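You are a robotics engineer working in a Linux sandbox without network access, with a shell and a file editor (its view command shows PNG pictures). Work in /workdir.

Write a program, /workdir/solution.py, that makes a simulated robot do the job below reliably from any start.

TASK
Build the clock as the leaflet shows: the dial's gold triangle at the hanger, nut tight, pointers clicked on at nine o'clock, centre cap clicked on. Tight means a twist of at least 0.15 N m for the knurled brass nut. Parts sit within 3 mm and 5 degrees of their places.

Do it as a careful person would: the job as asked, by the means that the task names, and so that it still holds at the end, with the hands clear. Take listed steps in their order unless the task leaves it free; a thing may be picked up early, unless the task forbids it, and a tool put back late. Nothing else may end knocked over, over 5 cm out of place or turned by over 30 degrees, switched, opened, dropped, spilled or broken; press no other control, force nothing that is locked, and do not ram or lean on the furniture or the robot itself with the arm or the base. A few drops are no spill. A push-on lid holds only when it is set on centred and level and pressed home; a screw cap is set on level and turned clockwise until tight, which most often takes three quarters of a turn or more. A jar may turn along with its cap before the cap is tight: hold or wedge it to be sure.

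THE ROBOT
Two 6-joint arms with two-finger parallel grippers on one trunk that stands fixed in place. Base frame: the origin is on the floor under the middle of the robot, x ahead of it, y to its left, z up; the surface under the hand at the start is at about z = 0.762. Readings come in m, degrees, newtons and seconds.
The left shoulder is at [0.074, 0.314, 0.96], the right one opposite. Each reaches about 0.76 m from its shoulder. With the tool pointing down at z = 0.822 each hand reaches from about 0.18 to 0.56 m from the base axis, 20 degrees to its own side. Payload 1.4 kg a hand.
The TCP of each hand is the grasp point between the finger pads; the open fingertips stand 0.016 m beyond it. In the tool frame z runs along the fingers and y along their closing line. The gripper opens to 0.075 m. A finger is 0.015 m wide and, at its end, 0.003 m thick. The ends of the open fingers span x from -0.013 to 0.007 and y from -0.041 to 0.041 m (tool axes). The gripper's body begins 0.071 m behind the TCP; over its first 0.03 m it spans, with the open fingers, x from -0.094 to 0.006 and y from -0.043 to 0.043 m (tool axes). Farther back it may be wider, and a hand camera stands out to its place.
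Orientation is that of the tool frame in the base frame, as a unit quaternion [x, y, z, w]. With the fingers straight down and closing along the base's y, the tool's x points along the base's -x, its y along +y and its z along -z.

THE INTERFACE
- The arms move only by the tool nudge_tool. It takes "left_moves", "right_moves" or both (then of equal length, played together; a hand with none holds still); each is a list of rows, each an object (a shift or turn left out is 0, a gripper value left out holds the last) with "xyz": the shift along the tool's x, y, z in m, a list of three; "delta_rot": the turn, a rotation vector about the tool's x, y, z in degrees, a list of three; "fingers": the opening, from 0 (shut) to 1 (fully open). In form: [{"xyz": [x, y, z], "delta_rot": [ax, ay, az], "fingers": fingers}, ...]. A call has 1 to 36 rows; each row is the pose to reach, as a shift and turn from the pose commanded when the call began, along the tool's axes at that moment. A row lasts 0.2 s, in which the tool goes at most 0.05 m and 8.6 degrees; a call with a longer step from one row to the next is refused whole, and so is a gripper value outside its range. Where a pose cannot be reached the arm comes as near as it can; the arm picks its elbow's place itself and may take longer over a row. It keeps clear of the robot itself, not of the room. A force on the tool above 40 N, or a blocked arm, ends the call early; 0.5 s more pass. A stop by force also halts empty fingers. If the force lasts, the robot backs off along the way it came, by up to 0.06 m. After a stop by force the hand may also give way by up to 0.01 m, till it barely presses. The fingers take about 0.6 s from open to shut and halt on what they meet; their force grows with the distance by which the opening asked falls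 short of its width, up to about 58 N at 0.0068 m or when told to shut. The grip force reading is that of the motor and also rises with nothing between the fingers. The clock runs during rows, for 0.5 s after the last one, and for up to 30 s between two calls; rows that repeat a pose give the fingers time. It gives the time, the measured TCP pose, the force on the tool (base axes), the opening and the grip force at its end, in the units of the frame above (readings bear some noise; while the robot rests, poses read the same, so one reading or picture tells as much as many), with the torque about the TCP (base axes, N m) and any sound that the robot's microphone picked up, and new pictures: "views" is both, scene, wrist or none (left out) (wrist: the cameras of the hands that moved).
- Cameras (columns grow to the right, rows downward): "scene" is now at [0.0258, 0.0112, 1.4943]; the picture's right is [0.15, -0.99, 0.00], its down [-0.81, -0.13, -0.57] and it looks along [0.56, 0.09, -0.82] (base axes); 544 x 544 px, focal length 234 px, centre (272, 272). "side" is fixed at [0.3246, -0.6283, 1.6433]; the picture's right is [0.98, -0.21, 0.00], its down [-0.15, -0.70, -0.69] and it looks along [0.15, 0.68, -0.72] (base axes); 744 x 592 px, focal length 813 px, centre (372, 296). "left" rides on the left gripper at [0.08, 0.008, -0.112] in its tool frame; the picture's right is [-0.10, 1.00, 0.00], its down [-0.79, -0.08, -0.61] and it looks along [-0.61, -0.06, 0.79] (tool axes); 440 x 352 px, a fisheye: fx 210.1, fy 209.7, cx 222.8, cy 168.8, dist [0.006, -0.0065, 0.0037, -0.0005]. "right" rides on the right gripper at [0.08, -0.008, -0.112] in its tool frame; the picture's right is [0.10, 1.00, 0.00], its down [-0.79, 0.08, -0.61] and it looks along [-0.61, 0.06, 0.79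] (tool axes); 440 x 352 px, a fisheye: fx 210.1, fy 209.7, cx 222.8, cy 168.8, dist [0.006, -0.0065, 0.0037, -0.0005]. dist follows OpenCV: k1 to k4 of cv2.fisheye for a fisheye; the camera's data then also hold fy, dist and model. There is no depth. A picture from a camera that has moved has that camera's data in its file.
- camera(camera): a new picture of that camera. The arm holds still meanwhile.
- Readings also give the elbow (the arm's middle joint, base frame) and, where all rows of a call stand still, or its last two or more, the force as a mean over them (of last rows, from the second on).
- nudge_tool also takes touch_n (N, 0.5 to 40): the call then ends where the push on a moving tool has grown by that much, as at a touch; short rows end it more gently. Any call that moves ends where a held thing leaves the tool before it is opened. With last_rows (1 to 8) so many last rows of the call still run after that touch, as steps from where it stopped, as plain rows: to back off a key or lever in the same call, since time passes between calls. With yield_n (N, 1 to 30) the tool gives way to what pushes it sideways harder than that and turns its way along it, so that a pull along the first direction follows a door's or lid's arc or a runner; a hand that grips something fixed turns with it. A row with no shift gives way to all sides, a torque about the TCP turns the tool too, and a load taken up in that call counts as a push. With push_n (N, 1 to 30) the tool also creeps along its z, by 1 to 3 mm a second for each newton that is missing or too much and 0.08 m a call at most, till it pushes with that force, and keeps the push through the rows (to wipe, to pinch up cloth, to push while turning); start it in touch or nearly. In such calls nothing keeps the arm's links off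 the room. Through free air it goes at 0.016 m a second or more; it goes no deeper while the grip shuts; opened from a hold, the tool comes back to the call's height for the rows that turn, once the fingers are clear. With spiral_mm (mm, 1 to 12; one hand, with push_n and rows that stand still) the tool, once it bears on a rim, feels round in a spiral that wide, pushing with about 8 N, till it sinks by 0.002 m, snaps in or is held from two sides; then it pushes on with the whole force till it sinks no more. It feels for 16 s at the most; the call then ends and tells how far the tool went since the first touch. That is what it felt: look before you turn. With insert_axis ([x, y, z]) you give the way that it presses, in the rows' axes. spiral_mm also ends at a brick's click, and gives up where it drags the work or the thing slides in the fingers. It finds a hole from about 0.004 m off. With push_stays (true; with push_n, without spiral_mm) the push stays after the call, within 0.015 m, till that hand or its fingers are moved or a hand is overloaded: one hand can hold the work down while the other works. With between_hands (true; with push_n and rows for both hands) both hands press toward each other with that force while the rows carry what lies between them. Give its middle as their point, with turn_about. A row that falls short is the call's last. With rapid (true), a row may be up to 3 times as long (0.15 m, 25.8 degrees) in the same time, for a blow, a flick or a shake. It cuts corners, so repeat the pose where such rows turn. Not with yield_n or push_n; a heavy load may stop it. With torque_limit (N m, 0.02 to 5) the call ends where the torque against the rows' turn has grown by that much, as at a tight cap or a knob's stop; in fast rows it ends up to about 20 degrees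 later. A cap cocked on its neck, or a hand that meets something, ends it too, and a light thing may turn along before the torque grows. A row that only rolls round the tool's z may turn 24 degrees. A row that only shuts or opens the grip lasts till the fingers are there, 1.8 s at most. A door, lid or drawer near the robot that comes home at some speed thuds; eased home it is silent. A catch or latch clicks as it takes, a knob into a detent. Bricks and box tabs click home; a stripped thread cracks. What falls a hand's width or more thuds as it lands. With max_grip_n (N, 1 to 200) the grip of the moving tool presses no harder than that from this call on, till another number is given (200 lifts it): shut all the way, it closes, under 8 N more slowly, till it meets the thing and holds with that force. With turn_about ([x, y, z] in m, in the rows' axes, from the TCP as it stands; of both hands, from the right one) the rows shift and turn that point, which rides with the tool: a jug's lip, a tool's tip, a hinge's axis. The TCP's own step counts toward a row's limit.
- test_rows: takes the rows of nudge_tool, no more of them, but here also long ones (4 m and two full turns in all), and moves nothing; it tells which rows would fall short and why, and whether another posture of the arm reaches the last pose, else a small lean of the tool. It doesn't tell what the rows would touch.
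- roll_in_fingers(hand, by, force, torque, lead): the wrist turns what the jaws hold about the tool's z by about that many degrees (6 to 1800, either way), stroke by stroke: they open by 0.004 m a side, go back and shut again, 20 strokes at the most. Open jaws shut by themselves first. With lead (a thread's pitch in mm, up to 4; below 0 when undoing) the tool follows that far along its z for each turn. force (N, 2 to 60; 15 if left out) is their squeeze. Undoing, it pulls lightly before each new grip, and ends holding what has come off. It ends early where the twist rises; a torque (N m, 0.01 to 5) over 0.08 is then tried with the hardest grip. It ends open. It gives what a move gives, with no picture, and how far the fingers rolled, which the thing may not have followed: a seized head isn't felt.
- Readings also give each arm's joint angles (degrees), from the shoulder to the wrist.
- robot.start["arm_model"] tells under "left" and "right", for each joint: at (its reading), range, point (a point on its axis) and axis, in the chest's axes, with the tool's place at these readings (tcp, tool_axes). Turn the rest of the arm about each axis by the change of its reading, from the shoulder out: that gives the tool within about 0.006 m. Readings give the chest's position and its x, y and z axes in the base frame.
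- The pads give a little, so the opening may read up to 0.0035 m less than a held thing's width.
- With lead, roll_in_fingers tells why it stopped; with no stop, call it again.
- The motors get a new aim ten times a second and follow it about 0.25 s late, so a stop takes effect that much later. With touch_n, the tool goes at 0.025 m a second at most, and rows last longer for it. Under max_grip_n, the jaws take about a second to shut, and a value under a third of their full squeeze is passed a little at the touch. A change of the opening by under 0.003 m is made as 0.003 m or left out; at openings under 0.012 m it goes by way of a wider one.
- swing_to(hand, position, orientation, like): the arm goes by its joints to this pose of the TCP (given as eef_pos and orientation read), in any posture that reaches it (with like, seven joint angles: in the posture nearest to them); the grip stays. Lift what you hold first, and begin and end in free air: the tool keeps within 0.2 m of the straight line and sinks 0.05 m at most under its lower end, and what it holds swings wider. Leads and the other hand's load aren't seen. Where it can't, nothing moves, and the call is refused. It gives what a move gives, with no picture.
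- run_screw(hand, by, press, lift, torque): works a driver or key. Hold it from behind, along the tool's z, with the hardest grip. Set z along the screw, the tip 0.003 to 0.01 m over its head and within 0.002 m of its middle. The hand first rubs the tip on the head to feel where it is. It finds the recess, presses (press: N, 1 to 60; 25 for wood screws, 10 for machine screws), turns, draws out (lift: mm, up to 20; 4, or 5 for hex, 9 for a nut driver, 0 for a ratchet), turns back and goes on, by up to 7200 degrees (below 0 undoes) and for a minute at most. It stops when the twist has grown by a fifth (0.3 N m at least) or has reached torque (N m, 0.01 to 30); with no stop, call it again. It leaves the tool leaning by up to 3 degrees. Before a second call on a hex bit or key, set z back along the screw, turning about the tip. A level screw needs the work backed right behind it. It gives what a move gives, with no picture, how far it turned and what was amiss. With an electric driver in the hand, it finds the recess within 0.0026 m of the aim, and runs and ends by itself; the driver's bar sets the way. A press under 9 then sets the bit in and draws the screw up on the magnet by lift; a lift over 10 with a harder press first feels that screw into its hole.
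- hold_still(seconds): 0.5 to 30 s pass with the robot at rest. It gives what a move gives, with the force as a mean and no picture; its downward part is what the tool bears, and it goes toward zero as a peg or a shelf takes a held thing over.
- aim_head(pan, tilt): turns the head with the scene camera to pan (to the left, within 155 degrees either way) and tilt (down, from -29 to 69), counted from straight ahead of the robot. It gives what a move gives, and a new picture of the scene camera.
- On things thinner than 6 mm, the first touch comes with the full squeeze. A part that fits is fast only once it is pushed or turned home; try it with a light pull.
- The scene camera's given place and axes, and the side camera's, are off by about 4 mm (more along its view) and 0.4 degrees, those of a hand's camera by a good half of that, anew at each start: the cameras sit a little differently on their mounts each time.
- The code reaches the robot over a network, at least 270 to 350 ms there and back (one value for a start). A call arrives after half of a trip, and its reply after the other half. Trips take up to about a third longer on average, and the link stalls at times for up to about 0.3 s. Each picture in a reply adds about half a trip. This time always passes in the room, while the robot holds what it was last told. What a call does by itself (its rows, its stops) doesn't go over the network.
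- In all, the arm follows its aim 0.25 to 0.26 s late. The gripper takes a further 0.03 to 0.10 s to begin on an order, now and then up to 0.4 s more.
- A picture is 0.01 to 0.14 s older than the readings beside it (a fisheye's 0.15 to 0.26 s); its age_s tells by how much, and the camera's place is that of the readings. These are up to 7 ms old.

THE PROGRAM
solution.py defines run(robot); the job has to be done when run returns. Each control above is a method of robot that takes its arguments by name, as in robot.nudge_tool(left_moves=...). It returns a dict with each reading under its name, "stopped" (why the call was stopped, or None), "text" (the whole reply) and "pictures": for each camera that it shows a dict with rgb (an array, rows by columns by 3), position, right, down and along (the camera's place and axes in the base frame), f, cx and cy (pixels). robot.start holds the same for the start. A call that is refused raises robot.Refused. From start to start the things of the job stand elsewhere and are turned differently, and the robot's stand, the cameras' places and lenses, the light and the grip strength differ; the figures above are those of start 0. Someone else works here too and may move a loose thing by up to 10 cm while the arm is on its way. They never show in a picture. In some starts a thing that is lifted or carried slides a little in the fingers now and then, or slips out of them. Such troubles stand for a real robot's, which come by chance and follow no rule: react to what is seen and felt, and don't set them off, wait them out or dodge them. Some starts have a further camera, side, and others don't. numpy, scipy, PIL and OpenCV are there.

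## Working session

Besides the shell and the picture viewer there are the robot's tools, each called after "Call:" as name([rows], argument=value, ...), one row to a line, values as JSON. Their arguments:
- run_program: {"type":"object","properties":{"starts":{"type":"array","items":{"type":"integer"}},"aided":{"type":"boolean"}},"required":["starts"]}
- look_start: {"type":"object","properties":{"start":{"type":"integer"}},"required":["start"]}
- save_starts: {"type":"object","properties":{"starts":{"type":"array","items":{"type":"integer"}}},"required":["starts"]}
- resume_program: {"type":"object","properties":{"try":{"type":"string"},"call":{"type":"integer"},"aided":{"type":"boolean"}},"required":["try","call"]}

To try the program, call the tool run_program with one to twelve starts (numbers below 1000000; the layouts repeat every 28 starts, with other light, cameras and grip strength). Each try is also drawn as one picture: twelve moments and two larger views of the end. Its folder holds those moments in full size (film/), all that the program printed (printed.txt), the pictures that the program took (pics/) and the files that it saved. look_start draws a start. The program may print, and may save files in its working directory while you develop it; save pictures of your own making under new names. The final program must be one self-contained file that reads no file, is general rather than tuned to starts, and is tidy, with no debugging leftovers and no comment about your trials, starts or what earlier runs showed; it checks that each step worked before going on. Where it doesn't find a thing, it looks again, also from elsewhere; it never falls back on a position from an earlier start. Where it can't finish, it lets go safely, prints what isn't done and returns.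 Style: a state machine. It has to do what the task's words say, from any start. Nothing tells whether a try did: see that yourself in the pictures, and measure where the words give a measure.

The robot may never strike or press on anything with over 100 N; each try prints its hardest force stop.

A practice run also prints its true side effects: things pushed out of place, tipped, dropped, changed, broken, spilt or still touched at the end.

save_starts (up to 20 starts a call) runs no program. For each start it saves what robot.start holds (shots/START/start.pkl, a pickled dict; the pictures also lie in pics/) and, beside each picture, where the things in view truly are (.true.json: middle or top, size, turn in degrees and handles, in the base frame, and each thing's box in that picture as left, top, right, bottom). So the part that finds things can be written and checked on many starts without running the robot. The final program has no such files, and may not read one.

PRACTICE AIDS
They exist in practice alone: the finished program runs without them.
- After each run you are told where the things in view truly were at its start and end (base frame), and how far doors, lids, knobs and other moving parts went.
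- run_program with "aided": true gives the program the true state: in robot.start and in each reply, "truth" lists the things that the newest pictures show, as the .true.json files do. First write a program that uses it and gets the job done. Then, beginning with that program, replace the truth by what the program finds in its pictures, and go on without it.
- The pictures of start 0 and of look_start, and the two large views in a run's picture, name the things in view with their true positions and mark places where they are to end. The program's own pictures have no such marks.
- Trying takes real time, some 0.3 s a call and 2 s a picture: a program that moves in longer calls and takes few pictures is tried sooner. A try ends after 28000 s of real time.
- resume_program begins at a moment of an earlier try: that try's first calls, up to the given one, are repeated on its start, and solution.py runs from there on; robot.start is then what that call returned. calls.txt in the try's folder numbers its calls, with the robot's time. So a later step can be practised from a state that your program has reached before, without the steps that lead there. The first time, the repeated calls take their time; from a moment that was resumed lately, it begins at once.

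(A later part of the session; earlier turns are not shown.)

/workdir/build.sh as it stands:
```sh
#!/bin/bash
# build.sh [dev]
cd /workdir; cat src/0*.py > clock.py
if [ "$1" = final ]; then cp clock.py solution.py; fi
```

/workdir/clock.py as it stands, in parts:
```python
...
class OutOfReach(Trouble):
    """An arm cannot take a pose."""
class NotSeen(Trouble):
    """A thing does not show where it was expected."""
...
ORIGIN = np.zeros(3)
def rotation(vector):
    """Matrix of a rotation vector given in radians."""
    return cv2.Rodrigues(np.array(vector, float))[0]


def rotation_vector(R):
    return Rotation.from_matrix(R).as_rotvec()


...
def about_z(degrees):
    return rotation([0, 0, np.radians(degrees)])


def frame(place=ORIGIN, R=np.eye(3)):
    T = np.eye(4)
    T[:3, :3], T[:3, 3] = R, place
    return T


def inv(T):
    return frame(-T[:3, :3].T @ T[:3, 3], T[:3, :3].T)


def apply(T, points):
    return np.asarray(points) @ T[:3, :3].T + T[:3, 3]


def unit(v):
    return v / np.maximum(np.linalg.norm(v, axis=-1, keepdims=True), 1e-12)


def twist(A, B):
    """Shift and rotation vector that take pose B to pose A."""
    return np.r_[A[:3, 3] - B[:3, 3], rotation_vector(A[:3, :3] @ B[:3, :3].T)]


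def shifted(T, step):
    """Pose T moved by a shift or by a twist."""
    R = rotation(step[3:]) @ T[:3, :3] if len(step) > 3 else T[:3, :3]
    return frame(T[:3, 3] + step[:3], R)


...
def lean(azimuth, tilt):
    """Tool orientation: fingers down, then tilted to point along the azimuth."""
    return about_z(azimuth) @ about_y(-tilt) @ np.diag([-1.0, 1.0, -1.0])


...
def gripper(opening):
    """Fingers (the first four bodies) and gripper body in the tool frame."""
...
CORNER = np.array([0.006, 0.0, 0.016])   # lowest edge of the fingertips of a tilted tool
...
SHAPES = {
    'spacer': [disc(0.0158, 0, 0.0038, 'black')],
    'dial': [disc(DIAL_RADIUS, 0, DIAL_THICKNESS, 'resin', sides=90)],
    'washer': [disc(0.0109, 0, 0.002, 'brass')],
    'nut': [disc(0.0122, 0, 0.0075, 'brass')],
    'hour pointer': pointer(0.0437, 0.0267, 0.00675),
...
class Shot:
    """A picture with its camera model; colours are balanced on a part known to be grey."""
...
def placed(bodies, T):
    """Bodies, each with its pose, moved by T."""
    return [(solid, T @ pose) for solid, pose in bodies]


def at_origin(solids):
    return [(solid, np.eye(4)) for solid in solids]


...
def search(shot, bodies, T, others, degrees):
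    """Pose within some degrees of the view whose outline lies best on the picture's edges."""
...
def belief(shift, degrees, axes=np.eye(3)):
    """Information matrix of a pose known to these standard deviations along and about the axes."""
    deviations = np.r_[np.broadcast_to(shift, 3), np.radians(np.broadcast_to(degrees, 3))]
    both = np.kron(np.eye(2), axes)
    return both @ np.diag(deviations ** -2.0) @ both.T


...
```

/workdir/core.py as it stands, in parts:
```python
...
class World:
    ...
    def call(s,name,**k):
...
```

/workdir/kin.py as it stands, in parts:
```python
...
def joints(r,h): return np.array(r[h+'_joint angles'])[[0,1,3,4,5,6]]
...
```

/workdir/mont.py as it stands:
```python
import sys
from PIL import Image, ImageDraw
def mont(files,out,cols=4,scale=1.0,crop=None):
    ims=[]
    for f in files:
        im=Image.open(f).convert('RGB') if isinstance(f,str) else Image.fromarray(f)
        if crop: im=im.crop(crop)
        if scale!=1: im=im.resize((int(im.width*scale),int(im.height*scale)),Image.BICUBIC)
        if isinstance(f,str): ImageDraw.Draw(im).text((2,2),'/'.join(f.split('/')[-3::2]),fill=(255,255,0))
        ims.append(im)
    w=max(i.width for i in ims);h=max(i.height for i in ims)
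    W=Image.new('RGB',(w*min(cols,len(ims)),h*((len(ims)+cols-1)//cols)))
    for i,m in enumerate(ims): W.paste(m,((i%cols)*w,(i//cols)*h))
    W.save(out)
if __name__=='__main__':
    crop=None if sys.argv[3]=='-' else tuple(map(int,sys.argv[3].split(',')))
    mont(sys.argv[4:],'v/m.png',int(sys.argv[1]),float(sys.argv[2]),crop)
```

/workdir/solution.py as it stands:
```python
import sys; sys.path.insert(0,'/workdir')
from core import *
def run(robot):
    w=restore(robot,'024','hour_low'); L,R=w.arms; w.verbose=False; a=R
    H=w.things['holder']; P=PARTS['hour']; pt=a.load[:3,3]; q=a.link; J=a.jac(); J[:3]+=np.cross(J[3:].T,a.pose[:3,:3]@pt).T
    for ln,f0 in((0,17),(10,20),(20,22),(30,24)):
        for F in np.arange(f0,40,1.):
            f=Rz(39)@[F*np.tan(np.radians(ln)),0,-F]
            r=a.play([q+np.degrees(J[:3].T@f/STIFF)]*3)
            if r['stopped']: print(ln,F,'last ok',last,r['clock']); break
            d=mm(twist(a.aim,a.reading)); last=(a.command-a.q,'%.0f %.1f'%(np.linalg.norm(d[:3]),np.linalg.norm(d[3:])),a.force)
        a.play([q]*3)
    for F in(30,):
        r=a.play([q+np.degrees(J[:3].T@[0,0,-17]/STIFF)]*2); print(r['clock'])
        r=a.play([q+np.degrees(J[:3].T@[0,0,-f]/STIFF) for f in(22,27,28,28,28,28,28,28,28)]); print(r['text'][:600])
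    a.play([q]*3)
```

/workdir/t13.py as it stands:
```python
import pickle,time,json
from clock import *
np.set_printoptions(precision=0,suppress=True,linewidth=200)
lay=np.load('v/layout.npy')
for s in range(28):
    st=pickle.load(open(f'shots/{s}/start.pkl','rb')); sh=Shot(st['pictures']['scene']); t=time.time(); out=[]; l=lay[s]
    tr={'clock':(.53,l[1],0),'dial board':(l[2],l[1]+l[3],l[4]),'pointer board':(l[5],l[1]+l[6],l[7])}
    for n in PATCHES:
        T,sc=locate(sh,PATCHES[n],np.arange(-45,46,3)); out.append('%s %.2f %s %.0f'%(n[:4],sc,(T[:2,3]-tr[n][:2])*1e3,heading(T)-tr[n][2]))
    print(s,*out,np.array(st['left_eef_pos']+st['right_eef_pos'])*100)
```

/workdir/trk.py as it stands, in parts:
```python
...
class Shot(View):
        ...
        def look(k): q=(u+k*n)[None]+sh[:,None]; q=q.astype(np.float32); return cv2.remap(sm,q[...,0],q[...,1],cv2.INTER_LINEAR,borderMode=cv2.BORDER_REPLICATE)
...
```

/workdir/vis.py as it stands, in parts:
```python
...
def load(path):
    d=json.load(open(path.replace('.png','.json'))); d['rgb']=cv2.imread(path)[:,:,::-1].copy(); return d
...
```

```bash
cd /workdir; python3 -c "
import pickle;s=pickle.load(open('shots/0/start.pkl','rb'));print(s['arm_model']['left']);print(list(s))"; cat reach3.py reach4.py; cat runs/012_start3/printed.txt | cut -c1-200 | head -40;  cat runs/013_start3/printed.txt | cut -c1-200 | head -50
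```

```text
{'at': [-45.15, 3.21, 0.0, 92.49, 83.67, 91.09, -44.25], 'range': [[-148.0, 173.0], [-88.0, 118.0], [0.0, 0.0], [2.0, 175.0], [-88.0, 88.0], [2.0, 178.0], [-118.0, 118.0]], 'point': [[0.06, 0.3, -0.0409], [0.0741, 0.3142, 0.0], [0.0741, 0.3142, 0.0], [0.0845, 0.3246, 0.2636], [0.2607, 0.5017, 0.299], [0.2891, 0.5303, 0.2254], [0.261, 0.5031, 0.1897]], 'axis': [[0.0, 0.0, -1.0], [-0.709, 0.7052, 0.0], [0.0, 0.0, 0.0], [-0.709, 0.7052, 0.0], [-0.709, 0.7052, 0.0], [0.7052, 0.7089, 0.011], [0.0057, -0.0212, 0.9998]], 'slides': [False, False, False, False, False, False, False], 'tcp': [0.2163, 0.5051, 0.0589], 'tool_axes': [[-0.9999, -0.0159, 0.0053], [-0.0158, 0.9997, 0.0213], [-0.0057, 0.0212, -0.9998]]}
['stopped', 'text', 'clock', 'left_eef_pos', 'left_orientation', 'left_force', 'left_ft_torque', 'left_gripper_width', 'left_grip_force', 'left_joint angles', 'left_elbow', 'right_eef_pos', 'right_orientation', 'right_force', 'right_ft_torque', 'right_gripper_width', 'right_grip_force', 'right_joint angles', 'right_elbow', 'chest position', 'chest axes', 'head pan, tilt', 'pictures', 'arm_model']
import pickle,numpy as np
from core import *
st=pickle.load(open('shots/3/start.pkl','rb'))
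for side,sg in(('left',1),('right',-1)):
    c=Chain(st,side); print(side,c.rng.tolist())
    for y in(-.04,.06,.16):
        S=np.array([.53,y,.834]); rad=np.degrees(np.arctan2(y-.3*sg,.47))
        for tilt in(25,35,45,52):
            ok=[]
            for az in range(-110,115,5):
                T=held(S,rad+az,tilt,.0015,0); q,e=c.ik(T[:3,3],T[:3,:3],[-rad,40,90,30,90,0.],clip=False)
                if e<1e-4 and q[2]>28 and (q>c.rng[:,0]+5).all() and (q<c.rng[:,1]-5).all(): ok.append(az)
            print('  y',y,'rad %.0f'%rad,'tilt',tilt,(ok[0],ok[-1],len(ok)) if ok else None)
import pickle,numpy as np
from core import *
st=pickle.load(open('shots/3/start.pkl','rb')); c=Chain(st,'left')
def ok(T):
    for q0 in([0,40,110,-40,60,80.],[-30,30,130,-60,90,90.]):
        q,e=c.ik(T[:3,3],T[:3,:3],q0,clip=False)
        m=min((q-c.rng[:,0]).min(),(c.rng[:,1]-q).min(),q[2]-25)
        if e<1e-4: return m,q
    return -99,q
for y in(-.04,.06,.16):
    for name,cs,azs in(('place',[(.53,y,.83),(.53,y,.89)],range(-100,-20,10)),('pick',[(.53,y+.32,.797),(.53,y+.32,.85)],range(-60,50,10))):
        print(name,y,'az',list(azs))
        for dip in(-2,0,3,6,10):
            print('   dip',dip,[int(min(ok(edgewise(np.array(p),az,dip))[0] for p in cs)) for az in azs])
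print(ok(edgewise(np.array((.53,.06,.83)),-70,0)),ok(edgewise(np.array((.53,.38,.797)),-20,0)))
  sight 49 l dboard 0.70 0.38 n190 jump [-5.9 -1.9  1.4  0.2 -0.6  0.1]
  dial 49 0.77 0.32 at [  6.6 323.1 -21.6] normal [ 0.1 -0.1]
  sight 51 r holder 0.87 0.23 n194 jump [ 15.9 -13.7 -16.4  -4.1   4.6  -2.1]
[-41.5  42.3 127.5 -50.3  23.   69.3]
  sight 53 l dboard 0.76 0.43 n204 jump [-2.3  5.9 -5.  -0.9 -1.5 -0.1]
[-41.9  53.5 125.6 -58.6  23.8  67.1]
  sight 55 l dboard 0.68 0.41 n213 jump [ 0.2 -1.7 -2.2 -0.5  0.1 -0. ]
  sight 57 l dboard 0.68 0.39 n213 jump [ 0.4  2.8 -0.1  0.   0.   0.3]
  sight 59 l dboard 0.64 0.38 n224 jump [-1.1 -3.7  1.2  0.5 -0.1  0.8]
err [ 0.6 -1.2  3.3  0.9 -0.8  0.6]
SAVED predial call 59 clock 96.0
0.0226 0.1 [ 1.4  1.  -2.4]
   T poured clock dial [537. 383. 798.] yaw -27.0 tilt 1 {'foot_top_z': [0.793, 0.803]}
0.0155 0.0 [ 1.4  0.3 -1.6]
   T poured clock dial [537. 383. 799.] yaw -28.0 tilt 5 {'foot_top_z': [0.789, 0.81]}
0.0056 35.1 [ 1.2  0.8 -1.8]
   T poured clock dial [537. 382. 803.] yaw -28.0 tilt 11 {'foot_top_z': [0.785, 0.821]}
0.0056 35.2 [ 0.5  2.2 -2.6] [-1.5 -3.  36.1 -0.8  0.9 -0.2]
   T poured clock dial [536. 381. 827.] yaw -28.0 tilt 12 {'foot_top_z': [0.807, 0.847]}
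0.0056 34.7 [ 0.9  1.1 -1.8] [-1.7 -4.2 96.7 -1.   1.1 -0.2]
   T poured clock dial [535. 381. 886.] yaw -28.0 tilt 12 {'foot_top_z': [0.866, 0.907]}
SAVED dial call 67 clock 112.5
[  0.1  47.2 103.6 -29.2  19.1  67.3]
  dial 69 0.69 0.38 at [-0.9  3.7 66.2] normal [ 5.4 -7.4]
  angle 16.5 0.47
F [-2.7  0.3  0.2] load [-2.5  0.4 59.7]
   T poured clock dial [526.  62. 886.] yaw -74.0 tilt 10 {'foot_top_z': [0.867, 0.905]}
  dial 71 0.74 0.41 at [-0.9  1.4 48.4] normal [ 5.7 -7.2]
  angle 16.2 0.39
F [-2.7  0.6  0.6] load [-4.3  2.8 59.8]
  dial 73 0.76 0.43 at [-0.4  1.1 45.4] normal [ 5.1 -6.4]
  angle 16.1 0.38
F [ 0.7 -0.2  0.2] load [-5.4  3.  60.3]
  dial 75 0.64 0.43 at [-0.   0.7 40.5] normal [ 4.1 -6. ]
  angle 15.7 0.39
F [-1.9  1.1  1. ] load [-4.3  3.3 59.8]
  dial 77 0.66 0.39 at [-0.5 -0.6 35.6] normal [ 7.3 -6. ]
  angle 15.8 0.27
F [-1.1  0.1 -0.5] load [-1.9 -1.4 59.5]
  dial 79 0.68 0.41 at [ 1.3 -0.8 22.2] normal [ 6.6 -5.5]
  angle 15.6 0.30
F [-1.5 -0.2  1.2] load [-0.6 -1.9 60.7]
  dial 81 0.68 0.45 at [ 1.3  0.1 18. ] normal [ 6.8 -5.5]
  angle 15.3 0.32
F [-1.3  0.3  0.2] load [ 0.1 -2.1 61.5]
SAVED dial_low call 81 clock 130.9
   T poured clock dial [530.  59. 830.] yaw -75.0 tilt 14 {'foot_top_z': [0.808, 0.852]}
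   T poured clock dial [530.  60. 829.] yaw -75.0 tilt 12 {'foot_top_z': [0.809, 0.848]}
   T poured clock dial [530.  61. 825.] yaw -74.0 tilt 0 {'foot_top_z': [0.822, 0.828]}
  dial 86 0.66 0.47 at [2.2 1.2 5.9] normal [ 1.5 -0.2]
  angle 16.8 0.68
SAVED dial_on call 86 clock 141.0
```

```bash
cd /workdir && cat > src/05_arm.py <<'EOF'

# ---------------------------------------------------------------- the arms

JOINTS = [0, 1, 3, 4, 5, 6]                                # the third reading belongs to no joint
STIFFNESS = np.array([80, 80, 80, 10, 10, 10.0])           # N m per radian
FRICTION = np.array([0.45, 1.5, 0.9, 1.4, 0.95, 0.85])     # lag of a moving joint behind its command
BACKLASH = np.array([0.17, 0, 0, 0, 0.12, 0.12])
FLEX = np.array([0, 0.035, 0.035, 0.035, 0, 0])
KICK = np.array([[0.95, 3.1, 1.9, 1.6, 1.3, 1.1],          # pulse that just frees a joint, downward
                 [1.0, 2.4, 1.5, 1.8, 1.3, 1.1]])          # and upward in its reading
YIELD = np.array([0.5, 1.2, 1.0, 0.5, 0.45, 0.45])         # travel per degree of pulse beyond that
FULL_OPENING = 0.075


class Chain:
    """Kinematics of one arm."""

    def __init__(self, start, side):
        model = start['arm_model'][side]
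        chest = frame(start['chest position'], np.array(start['chest axes']).T)
        self.zero = np.array(model['at'])[JOINTS]
        self.low, self.high = np.array(model['range'])[JOINTS].T
        self.points = apply(chest, np.array(model['point'])[JOINTS])
        self.axes = unit(np.array(model['axis'])[JOINTS]) @ chest[:3, :3].T
        self.tool = chest @ frame(model['tcp'], Rotation.from_matrix(np.array(model['tool_axes']).T).as_matrix())

    def forward(self, q):
        """Tool pose and Jacobian (per radian) at these joint angles."""
        T, points, axes = np.eye(4), [], []
        for point, axis, angle in zip(self.points, self.axes, np.radians(q - self.zero)):
            points.append(apply(T, point))
            axes.append(T[:3, :3] @ axis)
            R = rotation(axis * angle)
            T = T @ frame(point - R @ point, R)
        T = T @ self.tool
        return T, np.vstack([np.cross(axes, T[:3, 3] - np.array(points)).T, np.array(axes).T])

    def pose(self, q):
        return self.forward(q)[0]

    def inverse(self, goal, q):
        """Joint angles for a pose, sought from q on; None if there are none."""
        weights = np.array([1, 1, 1, 0.2, 0.2, 0.2])
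        for _ in range(40):
            T, J = self.forward(q)
            error, J = twist(goal, T) * weights, J * weights[:, None]
            if np.linalg.norm(error) < 1e-5:
                return q
            step = np.degrees(np.linalg.solve(J.T @ J + 1e-5 * np.eye(6), J.T @ error))
            q = q + step * min(1, 15 / np.abs(step).max())
        return None

    def margin(self, q):
        """Degrees left to the nearest joint limit or to a stretched elbow."""
        return min((q - self.low).min(), (self.high - q).min(), q[2] - 22)


class Arm:
    """One arm: where it is thought to be, and moves that allow for its friction."""

    def __init__(self, world, side):
        start = world.robot.start
        self.world, self.side, self.sign = world, side, 1 if side == 'left' else -1
        self.chain = Chain(start, side)
        self.read(start)
        self.resync()
        self.offset = np.zeros(6)        # true joint angles less their readings
        self.bias = np.zeros(6)          # what the offsets left unexplained at the last sight
        self.band, self.centre, self.kick = FRICTION.copy(), np.zeros(6), KICK.copy()
        self.camera = inv(self.reading) @ Shot(start['pictures'][side]).pose
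        self.part, self.load = None, None   # the part in the fingers, and its pose in the tool frame

    def read(self, reply):
        place = np.array(reply[self.side + '_eef_pos'])
        self.reading = frame(place, Rotation.from_quat(reply[self.side + '_orientation']).as_matrix())
        q = np.array(reply[self.side + '_joint angles'])[JOINTS]
        T, J = self.chain.forward(q)
        J = np.radians(J[:3])    # the place is given more finely than the angles
        self.q = q + J.T @ np.linalg.solve(J @ J.T + np.eye(3) * 1e-5, place - T[:3, 3])
        self.opening = reply[self.side + '_gripper_width']
        self.torque = np.array(reply[self.side + '_ft_torque'])

    def resync(self):
        """At the start and after a stop, the commanded pose is the measured one."""
        self.command, self.aim, self.anchor = self.q.copy(), self.reading.copy(), None

    @property
    def link(self):
        """Joint readings without the backlash and flex that the command causes."""
        strain = self.command - self.q
        return self.q - BACKLASH * np.clip(strain / 0.08, -1, 1) - FLEX * strain

    @property
    def modelled(self):
        return self.chain.pose(self.link + self.offset)

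    @property
    def pose(self):
        return shifted(self.modelled, self.bias)

    def jacobian(self, point=ORIGIN):
        """Jacobian of a point given in the tool frame."""
        T, J = self.chain.forward(self.q + self.offset)
        J[:3] += np.cross(J[3:].T, T[:3, :3] @ point).T
        return J

    def radial(self, place):
        """Azimuth of a place as seen from the shoulder."""
        x, y, _ = place - self.chain.points[0]
        return np.degrees(np.arctan2(y, x))

    def solve(self, T, near=None):
        if near is None:
            near = np.array([-self.radial(T[:3, 3]), 40, 90, 0, 90, 0])
        q = self.chain.inverse(shifted(T, -self.bias), near + self.offset)
        if q is None or self.chain.margin(q - self.offset) < 0:
            raise OutOfReach(f'the {self.side} arm cannot reach {np.round(T[:3, 3], 3)}')
        return q - self.offset

    def reaches(self, poses, margin=5):
        q = None
        try:
            for T in poses:
                q = self.solve(T, q)
                if self.chain.margin(q) < margin:
                    return False
        except OutOfReach:
            return False
        return True

    def strain_for(self, force, point):
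        """Joint commands beyond the links that make a point of the tool push with this force."""
        return np.degrees(self.jacobian(point)[:3].T @ force / STIFFNESS)

    def play(self, commands, opening=None, **options):
        """Sends joint commands as rows, a row for each unless the step is too long."""
        poses, last = [], self.aim
        for q in commands:
            T = self.chain.pose(q)
            step = twist(T, last)
            count = int(max(np.linalg.norm(step[:3]) / 0.045, np.degrees(np.linalg.norm(step[3:])) / 8)) + 1
            poses += [shifted(last, step * (i + 1) / count) for i in range(count)]
            last = T
        fingers = {} if opening is None else {'fingers': float(np.clip(opening / FULL_OPENING, 0, 1))}
        self.anchor = None
        for first in range(0, len(poses), 36):
            batch = poses[first:first + 36]
            rows = [dict(xyz=T[:3, 3].tolist(), delta_rot=np.degrees(rotation_vector(T[:3, :3])).tolist(), **fingers)
                    for T in inv(self.aim) @ batch]
            reply = self.world.call('nudge_tool', **{self.side + '_moves': rows}, **options)
            if reply['stopped']:
                self.resync()
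                return reply
            self.aim = batch[-1]
        self.command = np.array(commands[-1])
        return reply

    def track(self, path, opening=None, strain=None, **options):
        """Takes the joints along a path, leading each by its friction; in free air that friction is learned."""
        start = last = self.q
        lag = np.clip(self.command - self.q - self.centre, -self.band, self.band)
        push = self.centre + (0 if strain is None else strain)
        commands = []
        for q in path:
            lag = np.clip(lag + (q - last) * self.band / 0.06, -self.band, self.band)
            commands += [q + push + lag] if commands else [start + push + lag, q + push + lag]
            last = q
        reply = self.play(commands + commands[-1:], opening, **options)
        if strain is None and not reply['stopped']:
            way, miss = np.sign(lag), np.clip(path[-1] - self.q, -1, 1)
            telling = (np.abs(lag) >= self.band) & (((self.q - start) * way > 0.25) | (miss * way > 0.15))
            self.centre = np.clip(self.centre + 0.3 * miss * telling, -FRICTION, FRICTION)
            self.band = np.clip(self.band + 0.3 * miss * way * telling, 0.4 * FRICTION, 2 * FRICTION)
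        return reply

    def follow(self, poses, opening=None, **options):
        path = [self.q]
        for T in poses:
            path.append(self.solve(T, path[-1]))
        return self.track(path[1:], opening, **options)

    def move(self, goal, opening=None, step=0.015, **options):
        """Straight line to a pose, step metres a row."""
        start = self.pose
        way = twist(goal, start)
        count = int(max(np.linalg.norm(way[:3]) / step, np.degrees(np.linalg.norm(way[3:])) / 5)) + 1
        return self.follow([shifted(start, way * (i + 1) / count) for i in range(count)], opening, **options)

    def glide(self, goal, opening=None):
        """Straight line in the joints to a pose, for long ways through free air."""
        end = self.solve(goal)
        way = twist(goal, self.pose)
        count = int(max(np.linalg.norm(way[:3]) / 0.025, np.abs(end - self.q).max() / 5)) + 2
        ease = (1 - np.cos(np.linspace(0, np.pi, count + 1)[1:, None])) / 2
        return self.track(self.q + (end - self.q) * ease, opening)

    def relax(self, opening=None, rows=2, **options):
        """Takes the strain off the joints where they stand."""
        return self.play([self.link + self.centre] * rows, opening, **options)

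    def pulse(self, shift, point, joints, look):
        """Moves a point of the tool a little by one short pulse on three joints; look() then tells how far.

        A steady command would first wind a joint up against its friction and then let it jump.
        """
        at = self.link if self.anchor is None else self.anchor
        before, J = apply(self.pose, point), np.radians(self.jacobian(point)[:3, joints])
        wanted, size, got = np.zeros((3, 6))
        wanted[joints] = np.linalg.solve(J, shift)
        size[joints] = np.abs(wanted[joints]) * np.linalg.norm(J, axis=0)
        used = (size > [0.0002, 0.0004, 0.0002, 0.0002, 0.0002, 0.0002]) | (size == size.max())
        way, entry = np.sign(wanted), ((wanted > 0).astype(int), np.arange(6))
        kick = self.kick[entry]
        height = kick + 0.8 * np.abs(wanted) / YIELD
        rest = at + (self.kick[1] - self.kick[0]) / 4
        self.play([rest, np.where(used, at + way * height, rest), rest + wanted * used])
        look()
        got[joints] = np.linalg.solve(J, apply(self.pose, point) - before)
        self.anchor = at + got
        freed = got * way > [0.02, 0.04, 0.04, 0.05, 0.05, 0.05]
        change = 0.4 * (height - kick) + np.where(freed, -0.4 * got * way / YIELD, 0.03 * KICK[entry])
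        self.kick[entry] = np.clip(kick + change * used, 0.5 * KICK[entry], 1.45 * KICK[entry])

    def servo(self, point, goal, look, azimuth, tolerance, joints=(0, 1, 3), tries=20):
        """Pulses a point of the tool to its goal; tolerances are along the azimuth, across it and upward."""
        axes, tolerance = about_z(azimuth), np.array(tolerance)
        for _ in range(tries):
            error = (goal - apply(self.pose, point)) @ axes
            if (np.abs(error) < tolerance).all():
                return True
            shift = np.sign(error) * np.clip(np.abs(error) - 0.3 * tolerance, 0, 0.003)
            if abs(error[2]) < tolerance[2]:
                shift[2] = np.nan
            self.pulse(self.complete(shift, axes, point, joints), point, list(joints), look)
        return False

    def complete(self, shift, axes, point, joints):
        """The shift in base axes; if its height is left open, the one that spares the coarse shoulder joint."""
        if not np.isnan(shift[2]):
            return axes @ shift
        fine = self.jacobian(point)[:3, [joints[0], joints[2]]]
        return fine @ np.linalg.solve(fine[:2], (axes @ np.nan_to_num(shift))[:2])

    def shoot(self):
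        return Shot(self.world.call('camera', camera=self.side)['pictures'][self.side])

    def bodies(self):
        """The gripper and its load in the tool frame."""
        load = [(solid, self.load) for solid in SHAPES[self.part]] if self.part else []
        return at_origin(gripper(round(self.opening, 4))) + load

EOF
python3 - <<'EOF'
import pickle,numpy as np,sys
sys.path.insert(0,'/workdir')
import os; os.chdir('/workdir'); os.system('./build.sh')
from clock import *
np.set_printoptions(precision=2,suppress=True)
st=pickle.load(open('shots/3/start.pkl','rb'))
class W: pass
w=W(); w.robot=W(); w.robot.start=st
a=Arm(w,'right')
for y,t in((-.04,25),(.06,35),(.16,48)):
    S=np.array([.53,y,.85]); az=a.radial(S); R=lean(az,t); a.q=a.solve(frame(S-R@CORNER,R)); print(a.q,'\n',about_z(-az)@np.radians(a.jacobian(CORNER)[:3])*1e3)
EOF
```

```text
[28.97 50.34 59.12 45.53 90.   -0.01] 
 [[-0.   -1.92 -4.86 -4.42 -0.    0.  ]
 [ 9.38  0.    0.    0.   -3.18  0.87]
 [ 0.   -9.03 -5.48 -1.1   0.    0.  ]]
[37.46 54.55 54.77 35.67 90.   -0.01] 
 [[ 0.   -1.92 -4.59 -4.16 -0.    0.  ]
 [10.34  0.    0.    0.   -3.18  0.87]
 [ 0.   -9.99 -6.23 -1.85  0.    0.  ]]
[44.39 60.77 49.87 21.35 90.   -0.01] 
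 [[ -0.    -1.92  -4.17  -3.64  -0.     0.  ]
 [ 11.48   0.     0.     0.    -3.18   0.87]
 [  0.   -11.13  -7.11  -2.74   0.     0.  ]]
```

```bash
cd /workdir && cat > src/06_world.py <<'EOF'

# ---------------------------------------------------------------- where everything is

class Thing:
    """Something that stands on the bench, with the parts that lie on it."""

    def __init__(self, name, height, solids, index):
        self.name, self.height, self.solids = name, height, solids
        self.states = slice(index, index + 4)   # x, y, z and heading in the world's estimate
        self.pose = None
        self.parts = {}                         # poses in the thing's frame

    def names(self):
        """For each body, the part that it belongs to; the dial, which bears the dots, comes first."""
        names = sorted(self.parts, key=lambda name: name != 'dial')
        return [name for name in names for _ in SHAPES[name]] + [None] * len(self.solids)

    def bodies(self):
        names = sorted(self.parts, key=lambda name: name != 'dial')
        return [(solid, self.parts[name]) for name in names for solid in SHAPES[name]] + at_origin(self.solids)

    def dots(self):
        return apply(self.parts['dial'], DIAL_DOTS) if self.name == 'clock' and 'dial' in self.parts else None

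    def place(self, name):
        return self.pose @ self.parts[name]


class World:
    """The robot, the things, and a Kalman filter over their poses and the arms' joint offsets."""

    def __init__(self, robot):
        self.robot, self.heard = robot, []
        self.arms = self.left, self.right = Arm(self, 'left'), Arm(self, 'right')
        self.clock = Thing('clock', MOVEMENT_TOP, [BLOCK, MOVEMENT, HANGER] + SHAFT, 12)
        self.things = {thing.name: thing for thing in (
            self.clock, Thing('dial board', BOARD_TOP, [BOARD, DIAL_STAND], 16),
            Thing('pointer board', BOARD_TOP, [BOARD], 20))}
        self.covariance = np.diag([np.radians(2.5) ** 2] * 12 + [0.0] * 12)

    def call(self, control, **arguments):
        reply = getattr(self.robot, control)(**arguments)
        if 'left_eef_pos' in reply:
            for arm in self.arms:
                arm.read(reply)
        if reply.get('heard'):
            self.heard.append(str(reply['heard']))
        return reply

    def other(self, arm):
        return self.right if arm is self.left else self.left

    def settle(self, thing, pose):
        """Starts a thing's estimate afresh from a rough pose."""
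        thing.pose = shifted(pose, (thing.height - pose[2, 3]) * UP)
        self.covariance[thing.states, :] = self.covariance[:, thing.states] = 0
        self.loosen(thing, 0.007, 2.3, 0.001)

    def loosen(self, thing, shift, degrees, height=0):
        """Allows for a thing having been pushed a little."""
        self.covariance[thing.states, thing.states] += np.diag([shift, shift, height, np.radians(degrees)]) ** 2

    def surroundings(self, arm, skip=None):
        """Bodies in the arm's camera frame that may hide a thing or lie behind it."""
        view, other = inv(arm.pose @ arm.camera), self.other(arm)
        bodies = placed(arm.bodies(), inv(arm.camera)) + placed(other.bodies(), view @ other.pose)
        for thing in self.things.values():
            if thing is not skip and thing.pose is not None:
                bodies += placed([body for body in thing.bodies() if body[0].size > 0.03], view @ thing.pose)
        return bodies

    def sight(self, arm, thing, span=0, learn=True):
        """Finds a thing with a hand camera, within span degrees at first, and corrects the arm's pose by it."""
        guess, pivot = inv(arm.pose @ arm.camera) @ thing.pose, inv(arm.camera)[:3, 3]
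        bodies, others, best = thing.bodies(), self.surroundings(arm, thing), None
        for _ in range(2):
            shot = arm.shoot()
            for degrees in (span, span + 4, span + 9):
                start = search(shot, bodies, guess, others, degrees) if degrees else guess
                prior = belief(0.02, 8) if degrees else belief(0.004, 2)
                fit = Fit(shot, bodies, start, others, prior, pivot, dots=thing.dots())
                if best is None or fit.share > best.share + 0.03:
                    best = fit
                if best.share > 0.6:
                    break
            if best.share > 0.45:
                seen = arm.camera @ best.pose
                if learn:
                    self.update(arm, thing, seen)
                arm.bias = twist(thing.pose @ inv(seen), arm.modelled)
                return shot, best
        raise NotSeen(f'the {thing.name} does not show in the {self.arms[arm is self.right].side} camera')

    def update(self, arm, thing, seen):
        """Kalman step for a thing seen at this pose in the arm's tool frame."""
        tool = thing.pose @ inv(seen)
        joints = slice(0, 6) if arm is self.left else slice(6, 12)
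        H = np.zeros((6, len(self.covariance)))
        H[:, joints] = arm.jacobian()
        H[:, thing.states] = -np.c_[np.eye(6, 3), np.r_[np.cross(UP, tool[:3, 3] - thing.pose[:3, 3]), UP]]
        self.covariance += np.diag([np.radians(0.03)] * 12 + [0.0001, 0.0001, 0, 0.001] * 3) ** 2
        noise = np.diag([0.0015] * 3 + [np.radians(0.4)] * 3) ** 2
        gain = self.covariance @ H.T @ np.linalg.inv(H @ self.covariance @ H.T + noise)
        change = gain @ twist(tool, arm.modelled)
        self.covariance -= gain @ H @ self.covariance
        for each, offsets in zip(self.arms, np.degrees(change[:12]).reshape(2, 6)):
            each.offset = each.offset + offsets
        for each in self.things.values():
            x, y, z, turn = change[each.states]
            each.pose = shifted(each.pose, np.array([x, y, z, 0, 0, turn]))

    def measure(self, arm, shot, bodies, pose, shift, degrees, others, span=0, dots=None):
        """Pose of some bodies in the base frame, and the share of their outline that was found.

        shift and degrees say how far off the given pose may be along and about the level line
        of sight, the level line across it and the vertical.
        """
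        eye = arm.pose @ arm.camera
        line = pose[:3, 3] - eye[:3, 3]
        axes = eye[:3, :3].T @ about_z(np.degrees(np.arctan2(line[1], line[0])))
        guess = inv(eye) @ pose
        if span:
            guess = search(shot, bodies, guess, others, span)
        fit = Fit(shot, bodies, guess, others, belief(shift, degrees, axes), reaches=(5, 3, 2, 2), dots=dots)
        return eye @ fit.pose, fit.share

EOF
sed -i 's/{self.arms\[arm is self.right\].side}/{arm.side}/' src/06_world.py
python3 mont.py 2 1.5 - $(ls runs/011_start3/pics/*left.png | tail -2) $(ls runs/013_start3/pics/*right.png | tail -2)
```

```text
(no output)
```

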